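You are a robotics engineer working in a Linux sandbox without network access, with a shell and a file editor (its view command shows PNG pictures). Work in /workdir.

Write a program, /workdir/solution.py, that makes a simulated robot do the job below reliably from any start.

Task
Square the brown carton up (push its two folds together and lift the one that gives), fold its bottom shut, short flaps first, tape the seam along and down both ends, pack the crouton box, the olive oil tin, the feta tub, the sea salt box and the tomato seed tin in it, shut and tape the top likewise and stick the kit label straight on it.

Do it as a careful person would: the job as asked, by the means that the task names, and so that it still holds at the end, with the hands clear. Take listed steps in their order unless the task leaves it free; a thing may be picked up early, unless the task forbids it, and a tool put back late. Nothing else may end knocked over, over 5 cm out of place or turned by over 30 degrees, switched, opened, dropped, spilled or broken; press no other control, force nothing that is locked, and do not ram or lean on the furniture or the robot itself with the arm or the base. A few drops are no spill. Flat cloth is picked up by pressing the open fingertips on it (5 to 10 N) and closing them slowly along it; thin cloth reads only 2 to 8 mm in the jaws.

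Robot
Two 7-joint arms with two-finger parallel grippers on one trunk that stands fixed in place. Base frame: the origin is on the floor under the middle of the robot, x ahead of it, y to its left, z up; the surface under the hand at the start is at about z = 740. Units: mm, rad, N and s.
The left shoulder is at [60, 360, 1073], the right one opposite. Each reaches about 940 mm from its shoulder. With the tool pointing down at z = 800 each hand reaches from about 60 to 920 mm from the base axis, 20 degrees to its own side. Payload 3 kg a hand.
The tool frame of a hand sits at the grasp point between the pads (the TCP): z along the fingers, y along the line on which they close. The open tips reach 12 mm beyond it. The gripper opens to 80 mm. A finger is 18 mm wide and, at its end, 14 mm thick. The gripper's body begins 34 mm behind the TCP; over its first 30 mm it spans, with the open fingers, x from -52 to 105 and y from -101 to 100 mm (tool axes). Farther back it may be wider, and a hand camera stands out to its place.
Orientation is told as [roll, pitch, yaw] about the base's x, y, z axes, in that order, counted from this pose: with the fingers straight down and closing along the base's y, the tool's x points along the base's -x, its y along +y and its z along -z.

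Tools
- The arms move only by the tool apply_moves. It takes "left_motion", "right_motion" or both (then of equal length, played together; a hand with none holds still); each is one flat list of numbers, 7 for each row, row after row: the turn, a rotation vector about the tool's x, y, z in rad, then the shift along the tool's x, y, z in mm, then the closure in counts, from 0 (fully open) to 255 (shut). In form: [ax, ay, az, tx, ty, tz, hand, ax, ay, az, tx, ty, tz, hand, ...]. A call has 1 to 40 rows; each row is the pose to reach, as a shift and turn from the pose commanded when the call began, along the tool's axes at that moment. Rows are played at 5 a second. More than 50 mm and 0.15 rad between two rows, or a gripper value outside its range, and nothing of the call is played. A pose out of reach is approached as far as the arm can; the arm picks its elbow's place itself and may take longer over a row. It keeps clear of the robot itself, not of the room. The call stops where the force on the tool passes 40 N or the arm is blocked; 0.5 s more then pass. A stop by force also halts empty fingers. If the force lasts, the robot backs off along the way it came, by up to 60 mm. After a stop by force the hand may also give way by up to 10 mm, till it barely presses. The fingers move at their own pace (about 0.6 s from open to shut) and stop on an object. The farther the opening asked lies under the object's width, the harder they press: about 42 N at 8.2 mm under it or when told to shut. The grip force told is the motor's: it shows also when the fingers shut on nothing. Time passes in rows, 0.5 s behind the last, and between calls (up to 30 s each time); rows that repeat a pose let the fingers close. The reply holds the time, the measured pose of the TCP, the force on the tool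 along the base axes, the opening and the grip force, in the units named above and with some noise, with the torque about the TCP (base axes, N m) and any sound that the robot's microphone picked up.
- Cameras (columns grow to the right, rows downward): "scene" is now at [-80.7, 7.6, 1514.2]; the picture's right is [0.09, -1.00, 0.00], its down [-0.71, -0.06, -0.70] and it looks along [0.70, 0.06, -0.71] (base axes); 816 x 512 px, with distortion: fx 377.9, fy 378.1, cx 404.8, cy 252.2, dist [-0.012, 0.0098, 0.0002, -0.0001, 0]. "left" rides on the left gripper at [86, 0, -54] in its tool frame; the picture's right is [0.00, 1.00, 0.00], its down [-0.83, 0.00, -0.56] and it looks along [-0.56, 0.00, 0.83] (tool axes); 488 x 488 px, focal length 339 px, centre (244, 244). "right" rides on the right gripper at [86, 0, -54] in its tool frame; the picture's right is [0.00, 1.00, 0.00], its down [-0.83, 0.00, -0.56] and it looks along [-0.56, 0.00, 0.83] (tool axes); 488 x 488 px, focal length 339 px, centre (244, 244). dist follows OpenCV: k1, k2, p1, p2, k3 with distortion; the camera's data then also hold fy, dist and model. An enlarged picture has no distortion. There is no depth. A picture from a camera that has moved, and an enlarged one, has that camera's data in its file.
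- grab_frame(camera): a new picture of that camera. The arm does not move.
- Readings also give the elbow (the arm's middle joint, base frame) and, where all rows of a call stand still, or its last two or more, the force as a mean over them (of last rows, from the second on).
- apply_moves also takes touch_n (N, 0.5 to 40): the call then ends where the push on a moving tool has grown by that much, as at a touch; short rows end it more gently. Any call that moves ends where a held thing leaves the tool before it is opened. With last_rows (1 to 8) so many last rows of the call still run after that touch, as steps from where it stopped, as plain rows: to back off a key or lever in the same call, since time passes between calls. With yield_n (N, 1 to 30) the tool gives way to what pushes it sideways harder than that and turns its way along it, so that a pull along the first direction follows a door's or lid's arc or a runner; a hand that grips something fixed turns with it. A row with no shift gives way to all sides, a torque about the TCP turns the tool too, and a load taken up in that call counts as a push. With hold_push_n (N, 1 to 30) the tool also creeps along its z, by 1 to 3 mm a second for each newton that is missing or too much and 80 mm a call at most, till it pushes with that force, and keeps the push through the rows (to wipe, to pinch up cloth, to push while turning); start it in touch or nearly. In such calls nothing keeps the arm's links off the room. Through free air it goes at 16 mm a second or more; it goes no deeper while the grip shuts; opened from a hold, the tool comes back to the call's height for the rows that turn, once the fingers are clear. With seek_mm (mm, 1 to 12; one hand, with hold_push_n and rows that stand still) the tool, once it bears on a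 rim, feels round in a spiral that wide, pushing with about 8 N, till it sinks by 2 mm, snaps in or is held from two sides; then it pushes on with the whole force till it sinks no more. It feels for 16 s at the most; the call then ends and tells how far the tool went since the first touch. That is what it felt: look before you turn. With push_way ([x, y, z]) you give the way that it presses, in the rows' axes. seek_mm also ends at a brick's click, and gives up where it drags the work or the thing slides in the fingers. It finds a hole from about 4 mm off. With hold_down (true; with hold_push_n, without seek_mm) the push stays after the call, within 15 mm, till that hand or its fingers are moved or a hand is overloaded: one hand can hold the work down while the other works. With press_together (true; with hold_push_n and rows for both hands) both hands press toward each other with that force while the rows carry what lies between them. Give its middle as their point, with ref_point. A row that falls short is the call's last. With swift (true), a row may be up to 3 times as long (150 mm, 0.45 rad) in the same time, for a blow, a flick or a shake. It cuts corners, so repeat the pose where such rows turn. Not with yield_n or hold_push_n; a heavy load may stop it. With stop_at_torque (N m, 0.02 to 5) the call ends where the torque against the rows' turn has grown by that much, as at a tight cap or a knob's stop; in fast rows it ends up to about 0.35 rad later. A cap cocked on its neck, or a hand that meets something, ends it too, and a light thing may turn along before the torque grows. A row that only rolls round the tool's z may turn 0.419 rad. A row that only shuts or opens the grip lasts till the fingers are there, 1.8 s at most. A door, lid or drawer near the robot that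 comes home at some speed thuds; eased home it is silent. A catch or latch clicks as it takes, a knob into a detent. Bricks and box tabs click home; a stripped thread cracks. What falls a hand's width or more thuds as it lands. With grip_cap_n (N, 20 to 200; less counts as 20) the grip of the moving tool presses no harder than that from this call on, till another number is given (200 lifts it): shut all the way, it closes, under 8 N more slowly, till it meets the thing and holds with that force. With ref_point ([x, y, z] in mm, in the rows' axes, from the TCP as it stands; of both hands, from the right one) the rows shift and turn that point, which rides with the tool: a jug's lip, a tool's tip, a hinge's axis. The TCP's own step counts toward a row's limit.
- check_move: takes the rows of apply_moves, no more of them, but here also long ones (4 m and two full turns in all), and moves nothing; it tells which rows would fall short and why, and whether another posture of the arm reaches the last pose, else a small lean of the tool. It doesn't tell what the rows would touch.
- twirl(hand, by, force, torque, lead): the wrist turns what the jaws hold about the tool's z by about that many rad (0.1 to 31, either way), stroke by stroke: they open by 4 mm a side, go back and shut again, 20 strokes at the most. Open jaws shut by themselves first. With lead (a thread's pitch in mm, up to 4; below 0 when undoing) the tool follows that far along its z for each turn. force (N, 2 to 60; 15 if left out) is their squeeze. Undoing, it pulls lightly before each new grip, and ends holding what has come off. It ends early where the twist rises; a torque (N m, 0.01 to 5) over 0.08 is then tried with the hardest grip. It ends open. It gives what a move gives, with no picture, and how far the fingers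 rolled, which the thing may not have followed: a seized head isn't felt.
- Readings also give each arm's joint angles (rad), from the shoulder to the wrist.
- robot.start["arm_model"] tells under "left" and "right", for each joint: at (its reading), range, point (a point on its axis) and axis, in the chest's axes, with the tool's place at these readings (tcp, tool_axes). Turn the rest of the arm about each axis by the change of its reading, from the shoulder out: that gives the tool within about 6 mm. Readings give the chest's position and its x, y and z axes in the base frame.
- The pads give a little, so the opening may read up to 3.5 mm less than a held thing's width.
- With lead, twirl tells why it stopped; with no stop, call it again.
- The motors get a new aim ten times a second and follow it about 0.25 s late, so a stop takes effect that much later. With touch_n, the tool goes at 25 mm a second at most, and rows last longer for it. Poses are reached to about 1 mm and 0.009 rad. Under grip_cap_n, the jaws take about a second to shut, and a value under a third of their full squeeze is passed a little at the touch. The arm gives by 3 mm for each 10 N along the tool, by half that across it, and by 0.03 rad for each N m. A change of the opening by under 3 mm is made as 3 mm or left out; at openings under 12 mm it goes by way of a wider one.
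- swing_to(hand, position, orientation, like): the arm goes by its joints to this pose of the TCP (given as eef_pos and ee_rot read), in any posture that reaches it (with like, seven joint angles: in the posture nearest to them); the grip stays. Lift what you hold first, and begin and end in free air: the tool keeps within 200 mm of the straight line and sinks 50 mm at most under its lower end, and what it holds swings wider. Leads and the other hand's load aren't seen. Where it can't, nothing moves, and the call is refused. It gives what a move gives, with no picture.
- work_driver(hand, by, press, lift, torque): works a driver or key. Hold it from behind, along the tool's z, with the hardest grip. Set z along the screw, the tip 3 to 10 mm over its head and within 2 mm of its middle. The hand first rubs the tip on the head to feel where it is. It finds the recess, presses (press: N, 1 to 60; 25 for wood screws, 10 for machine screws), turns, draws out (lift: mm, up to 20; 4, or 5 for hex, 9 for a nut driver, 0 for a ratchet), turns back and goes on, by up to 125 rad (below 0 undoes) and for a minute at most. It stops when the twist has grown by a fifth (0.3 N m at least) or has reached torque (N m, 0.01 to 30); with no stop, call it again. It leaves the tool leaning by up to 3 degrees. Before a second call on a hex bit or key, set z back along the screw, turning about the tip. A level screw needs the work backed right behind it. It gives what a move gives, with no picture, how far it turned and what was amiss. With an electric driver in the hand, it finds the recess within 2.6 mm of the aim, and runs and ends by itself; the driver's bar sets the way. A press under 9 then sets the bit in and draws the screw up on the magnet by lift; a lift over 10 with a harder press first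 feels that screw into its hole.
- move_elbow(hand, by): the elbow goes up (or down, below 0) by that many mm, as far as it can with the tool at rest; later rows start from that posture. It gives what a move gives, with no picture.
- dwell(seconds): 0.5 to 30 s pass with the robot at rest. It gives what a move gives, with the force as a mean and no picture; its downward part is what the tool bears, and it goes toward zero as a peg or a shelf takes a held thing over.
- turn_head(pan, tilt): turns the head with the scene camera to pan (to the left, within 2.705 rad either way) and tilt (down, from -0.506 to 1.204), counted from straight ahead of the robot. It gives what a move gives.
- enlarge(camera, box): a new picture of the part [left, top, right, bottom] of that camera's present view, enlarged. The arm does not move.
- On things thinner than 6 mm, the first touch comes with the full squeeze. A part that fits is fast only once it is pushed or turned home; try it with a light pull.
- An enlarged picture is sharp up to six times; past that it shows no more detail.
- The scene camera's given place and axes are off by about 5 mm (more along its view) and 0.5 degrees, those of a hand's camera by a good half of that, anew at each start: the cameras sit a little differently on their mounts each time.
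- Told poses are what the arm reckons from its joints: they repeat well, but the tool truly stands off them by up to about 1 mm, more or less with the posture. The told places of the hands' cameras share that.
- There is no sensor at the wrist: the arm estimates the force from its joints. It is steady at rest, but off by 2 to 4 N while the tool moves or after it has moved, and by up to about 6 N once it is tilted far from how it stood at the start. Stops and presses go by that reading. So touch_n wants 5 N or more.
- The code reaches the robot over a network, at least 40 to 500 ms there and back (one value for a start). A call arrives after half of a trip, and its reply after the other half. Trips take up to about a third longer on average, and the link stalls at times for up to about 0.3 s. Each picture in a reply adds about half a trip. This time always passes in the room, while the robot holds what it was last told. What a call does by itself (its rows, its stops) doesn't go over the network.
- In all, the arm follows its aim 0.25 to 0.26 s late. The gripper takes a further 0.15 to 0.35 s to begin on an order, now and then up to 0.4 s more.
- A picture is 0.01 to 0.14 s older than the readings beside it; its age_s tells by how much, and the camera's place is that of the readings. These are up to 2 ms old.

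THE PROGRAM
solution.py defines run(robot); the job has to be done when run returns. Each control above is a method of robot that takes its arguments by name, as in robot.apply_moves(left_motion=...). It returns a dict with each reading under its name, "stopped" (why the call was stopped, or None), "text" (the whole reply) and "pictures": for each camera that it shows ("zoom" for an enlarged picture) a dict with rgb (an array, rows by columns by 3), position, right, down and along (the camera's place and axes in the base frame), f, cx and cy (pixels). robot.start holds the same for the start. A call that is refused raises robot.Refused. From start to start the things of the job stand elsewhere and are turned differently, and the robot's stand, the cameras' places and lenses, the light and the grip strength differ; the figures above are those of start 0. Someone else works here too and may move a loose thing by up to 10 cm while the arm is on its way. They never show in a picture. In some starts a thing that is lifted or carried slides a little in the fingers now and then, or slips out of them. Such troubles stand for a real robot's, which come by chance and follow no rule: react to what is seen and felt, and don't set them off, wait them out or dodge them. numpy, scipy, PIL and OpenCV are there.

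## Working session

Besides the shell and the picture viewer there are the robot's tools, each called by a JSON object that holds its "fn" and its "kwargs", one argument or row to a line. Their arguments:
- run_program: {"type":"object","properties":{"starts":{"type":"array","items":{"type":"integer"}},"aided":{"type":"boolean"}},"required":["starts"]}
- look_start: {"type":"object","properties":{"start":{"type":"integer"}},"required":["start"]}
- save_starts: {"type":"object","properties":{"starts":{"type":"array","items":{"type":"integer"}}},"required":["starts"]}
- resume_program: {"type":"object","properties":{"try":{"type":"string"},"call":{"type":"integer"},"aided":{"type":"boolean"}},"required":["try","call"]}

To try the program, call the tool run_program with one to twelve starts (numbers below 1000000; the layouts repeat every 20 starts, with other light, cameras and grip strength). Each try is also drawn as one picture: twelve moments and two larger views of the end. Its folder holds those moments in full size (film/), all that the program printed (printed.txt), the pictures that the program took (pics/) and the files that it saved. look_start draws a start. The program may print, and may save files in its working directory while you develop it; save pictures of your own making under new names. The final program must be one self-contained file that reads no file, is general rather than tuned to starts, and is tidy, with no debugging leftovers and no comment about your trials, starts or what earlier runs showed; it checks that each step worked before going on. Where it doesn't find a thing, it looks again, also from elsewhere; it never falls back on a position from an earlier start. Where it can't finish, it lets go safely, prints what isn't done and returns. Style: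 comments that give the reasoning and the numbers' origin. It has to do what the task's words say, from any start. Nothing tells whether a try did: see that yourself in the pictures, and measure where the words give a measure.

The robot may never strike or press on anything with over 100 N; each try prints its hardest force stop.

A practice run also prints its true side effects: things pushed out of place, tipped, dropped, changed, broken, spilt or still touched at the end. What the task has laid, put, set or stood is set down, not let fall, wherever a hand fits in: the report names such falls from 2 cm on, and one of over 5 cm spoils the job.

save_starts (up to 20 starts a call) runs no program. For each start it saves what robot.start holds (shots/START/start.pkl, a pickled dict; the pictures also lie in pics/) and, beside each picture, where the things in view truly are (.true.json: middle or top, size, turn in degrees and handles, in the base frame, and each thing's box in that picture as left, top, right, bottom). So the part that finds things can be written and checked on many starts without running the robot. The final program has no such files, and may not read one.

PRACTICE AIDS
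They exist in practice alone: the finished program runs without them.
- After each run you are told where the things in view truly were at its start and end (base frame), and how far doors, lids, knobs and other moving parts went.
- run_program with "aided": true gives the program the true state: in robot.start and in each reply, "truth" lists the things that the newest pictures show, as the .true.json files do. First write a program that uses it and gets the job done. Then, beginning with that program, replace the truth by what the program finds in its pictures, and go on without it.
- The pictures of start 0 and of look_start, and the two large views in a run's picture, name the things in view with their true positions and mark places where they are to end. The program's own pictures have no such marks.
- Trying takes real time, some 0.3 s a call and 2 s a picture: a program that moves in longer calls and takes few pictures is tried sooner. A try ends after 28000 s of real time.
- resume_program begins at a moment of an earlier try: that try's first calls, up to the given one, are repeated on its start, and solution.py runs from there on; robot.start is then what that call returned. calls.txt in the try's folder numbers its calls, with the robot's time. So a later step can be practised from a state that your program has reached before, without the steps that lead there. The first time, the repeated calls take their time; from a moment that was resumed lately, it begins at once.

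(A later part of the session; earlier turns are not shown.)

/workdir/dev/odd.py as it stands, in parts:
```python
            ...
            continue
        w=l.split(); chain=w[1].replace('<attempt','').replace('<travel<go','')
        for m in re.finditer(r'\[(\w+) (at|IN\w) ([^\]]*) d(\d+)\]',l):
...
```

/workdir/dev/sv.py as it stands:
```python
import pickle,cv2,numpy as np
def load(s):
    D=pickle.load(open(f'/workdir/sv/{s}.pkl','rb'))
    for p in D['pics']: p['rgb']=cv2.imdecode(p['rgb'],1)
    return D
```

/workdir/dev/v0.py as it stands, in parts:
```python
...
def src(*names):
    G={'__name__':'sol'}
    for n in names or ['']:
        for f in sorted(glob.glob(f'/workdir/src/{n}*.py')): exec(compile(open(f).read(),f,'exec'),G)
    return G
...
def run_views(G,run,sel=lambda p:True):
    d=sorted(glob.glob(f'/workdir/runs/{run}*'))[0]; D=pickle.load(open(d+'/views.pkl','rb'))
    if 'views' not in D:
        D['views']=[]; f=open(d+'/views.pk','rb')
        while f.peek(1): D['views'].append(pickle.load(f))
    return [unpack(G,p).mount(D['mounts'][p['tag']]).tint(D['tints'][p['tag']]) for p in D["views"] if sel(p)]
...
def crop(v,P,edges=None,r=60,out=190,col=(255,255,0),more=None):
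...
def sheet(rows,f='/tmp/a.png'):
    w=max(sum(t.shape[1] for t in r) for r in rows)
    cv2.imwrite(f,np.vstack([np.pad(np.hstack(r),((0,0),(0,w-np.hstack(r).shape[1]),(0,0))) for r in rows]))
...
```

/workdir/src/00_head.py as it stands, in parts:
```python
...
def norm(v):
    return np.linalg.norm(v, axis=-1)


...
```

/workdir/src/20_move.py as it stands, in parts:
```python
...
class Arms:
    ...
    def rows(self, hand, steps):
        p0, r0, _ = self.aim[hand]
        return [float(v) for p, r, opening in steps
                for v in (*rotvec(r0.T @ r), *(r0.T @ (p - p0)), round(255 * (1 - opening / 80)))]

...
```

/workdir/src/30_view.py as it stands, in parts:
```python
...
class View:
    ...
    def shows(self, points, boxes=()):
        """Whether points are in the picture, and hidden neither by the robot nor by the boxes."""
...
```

```bash
cd /workdir; cat > /tmp/t4.py <<'EOF'
from v0 import *
G=src(); rows=[]
for run,c0 in (('081_start30',233),('077_start15',169),('076_start1',664)):
    V=run_views(G,run,lambda p:p['call']>c0); t=V[-1].info['truth']['green tape gun']; print(run,t,[v.info['call'] for v in V])
    P=np.array(t['centre']); V=[v for v in V if v.shows(P[None])[0]]
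    V.sort(key=lambda v:-v.f/np.linalg.norm(P-v.eye))
    rows.append([crop(v,P,r=200,out=300) for v in V[:1]+V[2::max(1,len(V)//3)][:3]])
sheet(rows)
EOF
./py /tmp/t4.py; dev/lg 081_start30 229 236 250 | sed 's/<attempt//g'
```

```text
081_start30 {'name': 'green tape gun', 'centre': [835.0, -325.0, 769.0], 'size': [307.0, 125.0, 58.0], 'yaw': 102.0, 'tilt': 0, 'foot_top_z': [740.0, 798.0], 'handles': [[872.0, -412.0, 769.0]]} [242, 243, 244, 245, 246]
077_start15 {'name': 'green tape gun', 'centre': [854.0, -261.0, 767.0], 'size': [307.0, 125.0, 58.0], 'yaw': -68.0, 'tilt': 176, 'foot_top_z': [727.0, 808.0], 'handles': [[835.0, -168.0, 761.0]]} [179, 180, 181, 182, 183, 188, 189, 194, 195, 202, 203, 210, 211, 218, 219]
076_start1 {'name': 'green tape gun', 'centre': [473.0, -179.0, 789.0], 'size': [307.0, 125.0, 58.0], 'yaw': -32.0, 'tilt': 90, 'foot_top_z': [676.0, 903.0], 'handles': [[394.0, -129.0, 772.0]]} [674, 675, 676, 677, 678, 683, 684, 689, 690, 697, 698, 705, 706, 713, 714]
229 swing<go<come_to_carton<lay_tape<tape t407 l:510 171 1087 F 1 2 1 o80 r:705 -290 933 F -2 1 -2 o22
230 swing<go<come_to_carton<lay_tape<tape t409 l:510 170 1087 F -0 2 0 o80 r:709 -222 1038 F -2 -0 -1 o22
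231 swing<go<come_to_carton<lay_tape<tape t411 l:510 170 1087 F -1 2 0 o80 r:695 -194 1182 F -3 -0 -0 o22
232 go<come_to_carton<lay_tape<tape t412 l:510 171 1087 F -1 2 0 o80 r:696 -193 1182 F -3 0 -0 o22
233 swing<go<come_to_carton<lay_tape<tape t415 l:622 99 1089 F -0 1 0 o80 r:695 -193 1184 F -2 0 4 o0 heard: thud STOP stopped (right hand): the held thing left the tool; the commanded pose is now the measured one [brown at 470 41 876
# AGAIN lay_tape (right hand): the held thing left the tool ['lay_tape:2175', 'come_to_carton:1774', 'go:1686', 'travel:516', '<genexpr>:516', 'swing:495']
234 withdraw<tape t417 l:622 99 1089 F -0 1 0 o80 r:695 -193 1184 F -2 1 5 o0
235 jaws<let_go<withdraw<tape t419 l:622 99 1089 F -0 1 0 o80 r:695 -193 1184 F -2 0 5 o14
236 swing<go<stand_by<find_again<take_gun<lay_tape<tape t421 l:557 396 1067 F -0 1 1 o80 r:695 -193 1184 F -3 1 4 o14
```

View /tmp/a.png

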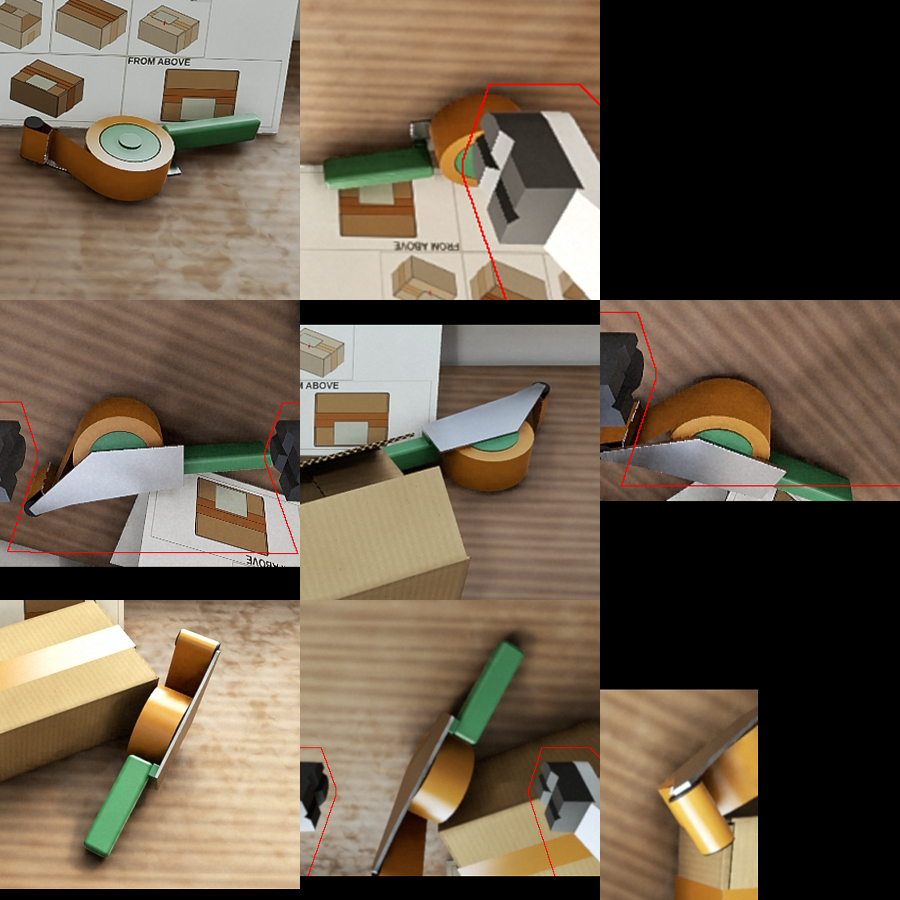

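```bash
cd /workdir && wc -l src/*.py dev/*.py && cat src/00_head.py src/05_box.py src/10_arm.py src/20_move.py
```

```text
    88 src/00_head.py
    45 src/05_box.py
   202 src/10_arm.py
   187 src/20_move.py
   168 src/30_view.py
    89 src/32_fit.py
   257 src/35_find.py
    43 src/38_eyes.py
   306 src/40_steps.py
   202 src/45_plan.py
   214 src/50_job.py
   126 src/55_goods.py
   118 src/60_erect.py
    65 src/65_shut.py
   148 src/67_tape.py
   117 src/70_pack.py
    81 src/75_label.py
    34 src/90_run.py
    72 dev/aik.py
    65 dev/aik_lib.py
    14 dev/build.py
     9 dev/ck.py
    33 dev/e1.py
    28 dev/e10.py
    37 dev/e11.py
    58 dev/e12.py
    50 dev/e13.py
    33 dev/e14.py
    32 dev/e15.py
    25 dev/e16.py
    35 dev/e17.py
    34 dev/e18.py
     3 dev/e19.py
    31 dev/e2.py
     7 dev/e20.py
    15 dev/e21.py
    18 dev/e22.py
    10 dev/e23.py
    20 dev/e24.py
    18 dev/e25.py
    21 dev/e26.py
    24 dev/e27.py
    10 dev/e28.py
    21 dev/e29.py
    27 dev/e3.py
    10 dev/e30.py
    13 dev/e31.py
    21 dev/e32.py
    22 dev/e33.py
    22 dev/e34.py
    33 dev/e4.py
    34 dev/e5.py
    39 dev/e6.py
    33 dev/e7.py
    32 dev/e8.py
    32 dev/e9.py
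    19 dev/flip.py
    62 dev/fold.py
    18 dev/goods_set.py
    10 dev/goods_test.py
   104 dev/harness.py
    49 dev/kin.py
    29 dev/layouts.py
   126 dev/lib0.py
    17 dev/mont.py
    20 dev/odd.py
    23 dev/pack.py
    23 dev/packed_test.py
    63 dev/plan.py
    11 dev/plan_all.py
     7 dev/showsv.py
     4 dev/sub.py
    20 dev/survey_test.py
     5 dev/sv.py
    18 dev/tape.py
    51 dev/v0.py
    13 dev/vall.py
    16 dev/vcal.py
    11 dev/vplan.py
    33 dev/vt.py
  4283 total
"""Erect, tape, pack and label the brown carton with two arms.

Units are mm, N and degrees unless a name says otherwise. A pose is (position, axes) in the base
frame; a step of a path is (position, axes, jaw opening).
"""
import contextlib
import functools
import itertools

import cv2
import numpy as np
from scipy import ndimage
from scipy.optimize import least_squares
from scipy.sparse import coo_matrix
from scipy.sparse.csgraph import connected_components
from scipy.spatial import cKDTree
from scipy.spatial.distance import cdist
from scipy.spatial.transform import Rotation

HANDS = ('left', 'right')
SIDE = {'left': 1, 'right': -1}
OTHER = {'left': 'right', 'right': 'left'}
TABLE = 740.0
X, Y, Z = np.eye(3)
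DOWN = np.diag([-1.0, 1.0, -1.0])  # tool axes at roll = pitch = yaw = 0


class Unfinished(Exception):
    """A step did not work and cannot be put right."""


def sin(a):
    return np.sin(np.radians(a))


def cos(a):
    return np.cos(np.radians(a))


def turn(axis, a):
    """Rotation by a about base axis 0, 1 or 2; a may be an array."""
    i, j = (axis + 1) % 3, (axis + 2) % 3
    m = np.zeros(np.shape(a) + (3, 3))
    m[..., axis, axis] = 1
    m[..., i, i] = m[..., j, j] = cos(a)
    m[..., j, i] = sin(a)
    m[..., i, j] = -sin(a)
    return m


def rx(a):
    return turn(0, a)


def ry(a):
    return turn(1, a)


def rz(a):
    return turn(2, a)


def norm(v):
    return np.linalg.norm(v, axis=-1)


def unit(v):
    v = np.asarray(v, float)
    return v / norm(v)[..., None]


def wrap(a, period=360):
    return (a + period / 2) % period - period / 2


def axes(z, x):
    """Tool axes with the fingers along z and the camera toward x."""
    z = unit(z)
    x = unit(np.asarray(x, float) - z * np.dot(x, z))
    return np.c_[x, np.cross(z, x), z]


def rotvec(m):
    return Rotation.from_matrix(m).as_rotvec()


def rotmat(v):
    return Rotation.from_rotvec(v).as_matrix()


class Box:
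    """A block: its middle, its axes and its size along them."""

    CORNERS = np.array(list(itertools.product((-1, 1), repeat=3)))

    def __init__(self, centre, axes, size):
        self.centre, self.axes, self.half = np.array(centre, float), axes, np.array(size, float) / 2

    def at(self, local):
        return self.centre + np.asarray(local, float) @ self.axes.T

    def corners(self):
        return self.at(self.CORNERS * self.half)

    def yaw(self):
        return np.degrees(np.arctan2(self.axes[1, 0], self.axes[0, 0]))

    def distance(self, points):
        """How far points lie outside; below 0 inside."""
        e = np.abs((points - self.centre) @ self.axes) - self.half
        return norm(np.maximum(e, 0)) + np.minimum(e.max(-1), 0)

    def hides(self, points, eye):
        """Whether the block lies between the eye and the points; its own outline stays seen."""
        a, d = (eye - self.centre) @ self.axes, (points - eye) @ self.axes + 1e-9
        half = np.maximum(self.half - 0.7, 0.05)
        t0, t1 = (-half - a) / d, (half - a) / d
        enter, leave = np.minimum(t0, t1).max(-1), np.maximum(t0, t1).min(-1)
        return (enter < leave) & (enter < 1) & (leave > 0)

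    def edges(self, foot=True):
        """The edges as pairs of ends; without those that stand on the table unless foot."""
        ends = [(a, b) for a, b in itertools.combinations(self.CORNERS, 2)
                if np.abs(a - b).sum() == 2 and (foot or a[2] + b[2] > -2)]
        return self.at(np.array(ends) * self.half)


def top_of(box):
    return box.corners()[:, 2].max()


def standing(xy, yaw, size, foot=TABLE):
    return Box([xy[0], xy[1], foot + size[2] / 2], rz(yaw), size)


# ---------------------------------------------------------------------------------------------
# The arms' geometry. It is that of the right arm with all joints at 0, as the arm model of the
# robot tells it; the left arm is its mirror image. Joint angles are in rad.

LIMITS = np.array([[-2.86, 2.86], [-1.73, 1.73], [-2.86, 2.86], [0.1, 3.04], [-2.86, 2.86], [-0.58, 3.12],
                   [-3.65, 2.08]])
EASY = np.array([0.3, 0.2, 0.1, 2.0, 0, 1.2, 0])  # elbow up, forearm not twisted
SHOULDER = np.array([60, -360, 1073.0])
UPPER_ARM, FOREARM, WRIST = np.array([[82.5, 0, 316], [-82.5, 0, 384], [-88, 0, 207.1]])
MIRROR = {'left': np.diag([1.0, -1, 1]), 'right': np.eye(3)}

# The hand in its tool axes, as the robot's description and the pictures show it.
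HAND_BOXES = [Box((0, 0, -71), np.eye(3), (44, 202, 74)),      # body
              Box((-41, 0, -61), np.eye(3), (22, 34, 38)),     # the black box on its back
              Box((89, 0, -63), np.eye(3), (32, 32, 34)),      # camera
              Box((48, 0, -66), np.eye(3), (52, 16, 20))]      # the camera's stalk
HAND_BALLS = np.array([[0, 0, -5, 22], [0, 40, -15, 27], [0, -40, -15, 27], [0, 72, -70, 46], [0, -72, -70, 46],
                       [-5, 0, -68, 52], [89, 0, -63, 28]], float)


def skin(box, pitch=14):
    """Points on the faces of a block."""
    p = np.stack(np.meshgrid(*[np.linspace(-1, 1, int(2 * h / pitch) + 2) for h in box.half]), -1).reshape(-1, 3)
    return box.at(p[np.abs(p).max(1) == 1] * box.half)


HAND_SKIN = np.concatenate([skin(b) for b in HAND_BOXES])


def finger(opening, side):
    """A finger is 18 wide; it is 14 thick at its tip and flares to 26."""
    return np.array([(x, side * (opening / 2 + y * thick), z) for z, thick in ((12, 14), (-6, 20), (-25, 26), (-34, 26))
                     for x in (-9, 9) for y in (0, 1)])


def hand_points(step):
    p, r, opening = step
    return p + np.concatenate([HAND_SKIN, finger(opening, 1), finger(opening, -1)]) @ r.T


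def link_axes(q):
    a = np.degrees(q)
    upper = rz(a[..., 0]) @ ry(a[..., 1]) @ rz(a[..., 2])
    fore = upper @ ry(a[..., 3])
    rolled = fore @ rz(a[..., 4])
    wrist = rolled @ ry(a[..., 5])
    return upper, fore, rolled, wrist, wrist @ rz(a[..., 6])


def tool_pose(q, hand):
    upper, fore, _, wrist, tool = link_axes(q)
    m = MIRROR[hand]
    return (SHOULDER + upper @ UPPER_ARM + fore @ FOREARM + wrist @ WRIST) @ m, m @ tool @ m


def postures(step, hand):
    """Joint angles that reach a pose: four in closed form for each angle of the last joint."""
    m, q7 = MIRROR[hand], np.arange(LIMITS[6, 0] + 0.03, LIMITS[6, 1], 0.04)
    wrist = m @ step[1] @ m @ rz(-np.degrees(q7))
    w = m @ step[0] - SHOULDER - wrist @ WRIST
    a, b = norm(UPPER_ARM), norm(FOREARM)
    found = []
    with np.errstate(invalid='ignore'):
        q4 = (np.arccos(((w * w).sum(-1) - a * a - b * b) / (2 * a * b))
              + np.arctan2(UPPER_ARM[0], UPPER_ARM[2]) - np.arctan2(FOREARM[0], FOREARM[2]))
        u, v = FOREARM + UPPER_ARM @ ry(np.degrees(q4)), np.einsum('nji,nj->ni', wrist, w)
        for bend in (1, -1):
            reach = bend * np.sqrt(u[:, 0] ** 2 - v[:, 1] ** 2)
            q5 = np.arctan2(0, u[:, 0]) - np.arctan2(v[:, 1], reach)
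            q6 = np.arctan2(reach, u[:, 2]) - np.arctan2(v[:, 0], v[:, 2])
            upper = wrist @ ry(-np.degrees(q6)) @ rz(-np.degrees(q5)) @ ry(-np.degrees(q4))
            for s in (1, -1):
                found.append(np.stack([np.arctan2(s * upper[:, 1, 2], s * upper[:, 0, 2]),
                                       s * np.arccos(np.clip(upper[:, 2, 2], -1, 1)),
                                       np.arctan2(s * upper[:, 2, 1], -s * upper[:, 2, 0]), q4, q5, q6, q7], -1))
    middle = LIMITS.mean(1)
    q = middle + wrap(np.concatenate(found) - middle, 2 * np.pi)
    return q[joint_margin(q) > 0]


def joint_margin(q):
    return np.nan_to_num(np.minimum(q - LIMITS[:, 0], LIMITS[:, 1] - q).min(-1), nan=-1)


ARM_RADII = np.array([62, 62, 62, 58, 58, 60, 60, 52, 42, 42, 54, 54, 50, 48, 48, 48, 48], float)


def arm_balls(q, hand):
    """Middles of the balls (ARM_RADII) that cover upper arm, elbow, forearm and wrist."""
    upper, fore, rolled, wrist, _ = link_axes(q)
    elbow = SHOULDER + upper @ UPPER_ARM
    joint = elbow + fore @ FOREARM
    parts = [(SHOULDER + 0 * elbow, upper, [(0, 0, 120), (0, 0, 190), (0, 0, 250)]),
             (elbow, upper, [(0, -55, 0), (0, 55, 0)]),
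             (joint, rolled, [(0, 0, -290), (0, 0, -230), (0, 35, -170), (0, 80, -120), (0, 80, -70), (0, 40, 0),
                              (0, 76, 0), (0, 0, 0)]),
             (joint, wrist, [(-88, 0, t) for t in (-30, 3, 35, 70)])]
    return np.concatenate([o[..., None, :] + np.array(p, float) @ np.swapaxes(r, -1, -2) for o, r, p in parts],
                          -2) @ MIRROR[hand]


def all_balls(q, hand, load):
    """Middles and radii of the balls that cover the arm, the hand and its load (tool axes)."""
    p, r = tool_pose(q, hand)
    carried = np.r_[HAND_BALLS, load]
    return (np.concatenate([arm_balls(q, hand), p[..., None, :] + carried[:, :3] @ np.swapaxes(r, -1, -2)], -2),
            np.r_[ARM_RADII, carried[:, 3]])


def ball_gap(centres, radii, boxes, other=None):
    """The least room between the balls of an arm and the table, the robot and the blocks."""
    x, y, z = np.moveaxis(centres, -1, 0)
    # Toward the sides the table holds things up to 110 mm high that are not looked at.
    gap = z - TABLE - np.clip((np.abs(y) + radii - 560) * 1.5, 0, 110)
    gap = np.minimum(gap, np.hypot(x + 110, y) - 90)  # trunk and head
    post = np.hypot(x - SHOULDER[0], np.abs(y) + SHOULDER[1]) - 72 + np.maximum(0, z - 1130)  # under the shoulders
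    gap[..., 10:] = np.minimum(gap, post)[..., 10:]
    for box in boxes:
        gap = np.minimum(gap, box.distance(centres))
    if other is not None:
        gap = np.minimum(gap, (norm(centres[..., None, :] - other[0]) - other[1]).min(-1))
    gap = (gap - radii).min(-1)
    n = len(ARM_RADII)
    if len(radii) > n:  # the hand against its own upper arm
        own = norm(centres[..., n:, None, :] - centres[..., None, :7, :]) - radii[n:, None] - radii[:7]
        gap = np.minimum(gap, own.min((-1, -2)))
    return gap


def follow(path, hand, boxes=(), other=None):
    """The postures at the first step, the worst margin along the path from each, and those at its end.

    Like the robot, it takes each step with the least turn of the joints. The margin is the distance
    from the joints' limits in rad, or the arm's room from the blocks and the other arm in units of 100 mm.
    """
    m, first = MIRROR[hand], postures(path[0], hand)
    q, worst = first, np.ones(len(first))
    for p, r, _ in path if len(first) else ():
        for _ in range(2):
            upper, fore, rolled, wrist, tool = link_axes(q)
            elbow = SHOULDER + upper @ UPPER_ARM
            joint = elbow + fore @ FOREARM
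            tip = joint + wrist @ WRIST
            about = np.stack([Z + 0 * tip, rz(np.degrees(q[:, 0]))[..., 1], upper[..., 2], upper[..., 1], fore[..., 2],
                              rolled[..., 1], wrist[..., 2]], 1)
            lever = tip[:, None] - np.stack([SHOULDER + 0 * tip] * 3 + [elbow, joint, joint, tip], 1)
            effect = np.concatenate([np.cross(about, lever) / 300, about], -1)  # 300 mm count as 1 rad
            miss = np.c_[(m @ p - tip) / 300, rotvec(m @ r @ m @ np.swapaxes(tool, 1, 2))]
            q = q + (effect @ np.linalg.solve(np.swapaxes(effect, 1, 2) @ effect + 1e-4 * np.eye(6), miss[..., None]))[..., 0]
        worst = np.minimum.reduce([worst, joint_margin(q), 1 - 20 * norm(miss),
                                   ball_gap(arm_balls(q, hand), ARM_RADII, boxes, other) / 100])
    return first, worst, q


def posture_worth(q, margin):
    return np.minimum(margin, 0.3) + 2 * np.minimum(margin, 0.15) - 0.04 * norm(q - EASY)


def route(start, goal, gap, need):
    """Corners of a way through joint space that keeps this much room, or None."""
    rng = np.random.default_rng(need)
    ends = gap(np.array([start, goal]))

    def free(a, b):
        q = np.linspace(a, b, int(np.abs(b - a).max() / 0.04) + 2)
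        # Near its ends the way cannot have more room than they have.
        least = np.minimum(ends[0] - 3 + 40 * np.abs(q - start).max(1), ends[1] - 3 + 40 * np.abs(q - goal).max(1))
        return (gap(q) >= np.minimum(need, least)).all()

    def nearby(count, *spreads):
        q = start + (goal - start) * rng.random((count, 1)) + rng.normal(0, rng.choice(spreads, (count, 1)), (count, 7))
        return np.clip(q, LIMITS[:, 0] + 0.1, LIMITS[:, 1] - 0.1)

    if free(start, goal):
        return [start, goal]
    # One corner mostly does. The shortest ways, for the tool and for the joints, are tried first.
    corners = nearby(2000, 0.1, 0.2, 0.4)
    corners = corners[gap(corners) > need]
    length = sum(norm(tool_pose(corners, 'right')[0] - tool_pose(q, 'right')[0]) + 100 * norm(corners - q)
                 for q in (start, goal))
    for q in corners[length.argsort()[:400:2]]:
        if free(start, q) and free(q, goal):
            return [start, q, goal]
    trees = [[start]], [[goal]]  # else two trees grow till they meet; a branch is its whole way from the root
    for i, q in enumerate(nearby(4000, 0.3, 0.9)):
        mine, theirs = trees[i % 2], trees[1 - i % 2]
        branch = mine[norm(np.array([b[-1] for b in mine]) - q).argmin()]
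        q = branch[-1] + (q - branch[-1]) * min(1, 0.8 / norm(q - branch[-1]))
        if not free(branch[-1], q):
            continue
        mine.append(branch + [q])
        rest = theirs[norm(np.array([b[-1] for b in theirs]) - q).argmin()]
        if free(q, rest[-1]):
            way = (mine[-1] + rest[::-1])[::1 - 2 * (i % 2)]
            corners, at = [start], 0
            while at < len(way) - 1:
                at = next(j for j in range(len(way) - 1, at, -1) if j == at + 1 or free(way[at], way[j]))
                corners.append(way[at])
            return corners
    return None


# ---------------------------------------------------------------------------------------------
# Moving

FAST, SLOW, CREEP = 45, 11, 3  # mm a row. A knock rises by about 5 N for each mm a row.
NO_LOAD = np.zeros((0, 4))


class Stopped(Exception):
    """A move did not get to its end."""


def shifted(step, by, opening=None):
    return step[0] + by, step[1], step[2] if opening is None else opening


def back(step, by, opening=None):
    """The step drawn back along the fingers."""
    return shifted(step, -by * step[1][:, 2], opening)


def between(a, b, part):
    return a[0] + (b[0] - a[0]) * part, a[1] @ rotmat(rotvec(a[1].T @ b[1]) * part), b[2]


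def distance(a, b):
    """Shift (mm) and turn (rad) between two poses."""
    return norm(b[0] - a[0]), norm(rotvec(a[1].T @ b[1]))


def filled(paths, pace, turning=None):
    """Paths of equal length with steps put in, so that none is longer than the pace."""
    turning = turning or min(0.14, max(0.05, pace / 130))
    out = [[p[0]] for p in paths]
    for i in range(1, len(paths[0])):
        n = max(int(np.ceil(max(s / pace, t / turning, 1e-3))) for s, t in (distance(p[i - 1], p[i]) for p in paths))
        for o, p in zip(out, paths):
            o += [between(p[i - 1], p[i], k / n) for k in range(1, n + 1)]
    return out


class Arms:
    """Keeps each hand's aim, as rows are counted from it, and the last readings."""

    def __init__(self, robot):
        self.robot, self.reading = robot, robot.start
        self.aim = {h: (*self.pose(h), 80) for h in HANDS}
        self.load = {h: NO_LOAD for h in HANDS}
        self.width = {}  # the opening with which a hand took what it holds
        self.heard = ''

    def pose(self, hand):
        turned = Rotation.from_euler('xyz', self.reading[hand + '_ee_rot']).as_matrix()
        return np.array(self.reading[hand + '_eef_pos'], float), turned @ DOWN

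    def joints(self, hand):
        return np.array(self.reading[hand + '_joint angles'], float)

    def force(self, hand):
        return np.array(self.reading[hand + '_ft_force'], float)

    def opening(self, hand):
        return self.reading[hand + '_opening']

    def balls(self, hand):
        return all_balls(self.joints(hand), hand, self.load[hand])

    def anchor(self, *hands):
        """Count from where a free hand really is; that takes out its sag and its lag."""
        for h in hands:
            self.aim[h] = (*self.pose(h), self.aim[h][2])

    def take(self, reply):
        self.reading = reply
        self.heard += ' '.join(t for t in reply['text'].split('\n') if t.startswith('heard'))

    def trouble(self):
        """Why the last call was stopped, or None. A thing can also slip out between two calls."""
        empty = [h for h, width in self.width.items() if self.opening(h) < width - 8]
        return f'({empty[0]} hand): the held thing left the tool' if empty else self.reading['stopped']

    def rows(self, hand, steps):
        p0, r0, _ = self.aim[hand]
        return [float(v) for p, r, opening in steps
                for v in (*rotvec(r0.T @ r), *(r0.T @ (p - p0)), round(255 * (1 - opening / 80)))]

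    def move(self, pace=SLOW, rest=1, touch=None, cap=None, **paths):
        """Take one hand or both through their steps. With touch, tells whether a touch ended it."""
        hands = list(paths)
        steps = filled([[self.aim[h]] + list(paths[h]) for h in hands], pace)
        steps = [s[1:] + s[-1:] * rest for s in steps]
        options = {k: v for k, v in (('touch_n', touch), ('grip_cap_n', cap)) if v}
        for i in range(0, len(steps[0]), 40):
            part = {h: s[i:i + 40] for h, s in zip(hands, steps)}
            self.take(self.robot.apply_moves(**{h + '_motion': self.rows(h, s) for h, s in part.items()}, **options))
            self.aim.update({h: s[-1] for h, s in part.items()})
            why = self.trouble()
            if not why and any(np.greater(distance(self.pose(h), self.aim[h]), (16, 0.12)).any() for h in hands):
                why = 'out of reach'
            if why:
                self.anchor(*hands)
                if touch and 'as much as was asked' in why:
                    return True
                raise Stopped(why)
        return False

    def jaws(self, cap=None, rest=3, **openings):
        self.move(rest=rest, cap=cap, **{h: [shifted(self.aim[h], 0, o)] for h, o in openings.items()})

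    def press(self, force, reach, rest=None, **ways):
        """Feel forward, each hand along its way, till it pushes with the force; False if none is met.

        The arms give by about 0.3 mm for each newton. rest: the forces that were read in free air.
        """
        rest, gone = rest or {h: self.force(h) for h in ways}, dict.fromkeys(ways, 0.0)
        for _ in range(25):
            lack = {h: force + (self.force(h) - rest[h]) @ way for h, way in ways.items()}
            if all(-0.5 * force < miss < 0.15 * force for miss in lack.values()):
                return True
            if max(gone.values()) > reach:
                break
            step = {h: np.clip(0.28 * miss, -3, 3) for h, miss in lack.items()}
            gone = {h: gone[h] + step[h] for h in ways}
            self.move(CREEP, **{h: [shifted(self.aim[h], step[h] * way)] for h, way in ways.items()})
        return False

    def nudge(self, pace=SLOW, **shifts):
        self.move(pace, **{h: [shifted(self.aim[h], by)] for h, by in shifts.items()})

    def ease(self, pace=SLOW, **paths):
        """Move in free air as far as it goes: the steps need not be reached."""
        for hand, path in paths.items():
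            try:
                self.move(pace, **{hand: path})
            except Stopped as why:
                if 'left the tool' in str(why):
                    raise

    def lift(self, level, *hands):
        self.ease(FAST, **{h: [shifted(self.aim[h], Z * (level - self.aim[h][0][2]))] for h in hands
                           if self.aim[h][0][2] < level})

    def swing(self, hand, goal):
        """Go to a posture. swing_to takes only ways on which the tool goes nearly straight, so go in legs."""
        at = self.joints(hand)
        todo = list(np.linspace(at, goal, int(np.abs(goal - at).max() / 0.9) + 2)[1:])
        while todo:
            p, r = tool_pose(todo[0], hand)
            try:
                self.take(self.robot.swing_to(hand=hand, position=p.tolist(), like=todo[0].tolist(),
                                              orientation=Rotation.from_matrix(r @ DOWN).as_euler('xyz').tolist()))
            except self.robot.Refused:
                if np.abs(todo[0] - at).max() < 0.2:
                    return False
                todo.insert(0, (at + todo[0]) / 2)
                continue
            self.anchor(hand)
            if self.trouble():
                raise Stopped(self.trouble())
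            at = todo.pop(0)
        return True

    def travel(self, hand, path, boxes, alone):
        """Go to the path's first step, round the blocks, in a posture that suits the whole path.

        alone: the other arm stays where it is while this one is on the path.
        """
        other = self.balls(OTHER[hand])
        q, margin, _ = follow(filled([path], 60, 0.25)[0], hand, boxes, other if alone else None)
        if margin.max(initial=-1) < -0.2:  # at a limit the robot makes do with the other joints, for a while
            raise Stopped(f'no posture of the {hand} arm fits')

        def gap(q):
            return ball_gap(*all_balls(q, hand, self.load[hand]), boxes, other)

        worth = posture_worth(q, np.minimum(margin, gap(q) / 50 + 0.1))
        goal = q[(worth - 0.04 * norm(q - self.joints(hand))).argmax()]
        for need in (30, 55, 80, 15):  # where the robot refuses a way, it wants more room from itself
            way = route(self.joints(hand), goal, gap, need)
            if way and all(self.swing(hand, corner) for corner in way[1:]):
                break
        else:
            if norm(self.joints(hand) - goal) > 0.5:
                raise Stopped(f'no free way for the {hand} arm')
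        self.move(**{hand: [path[0]]})
        self.anchor(hand)
```

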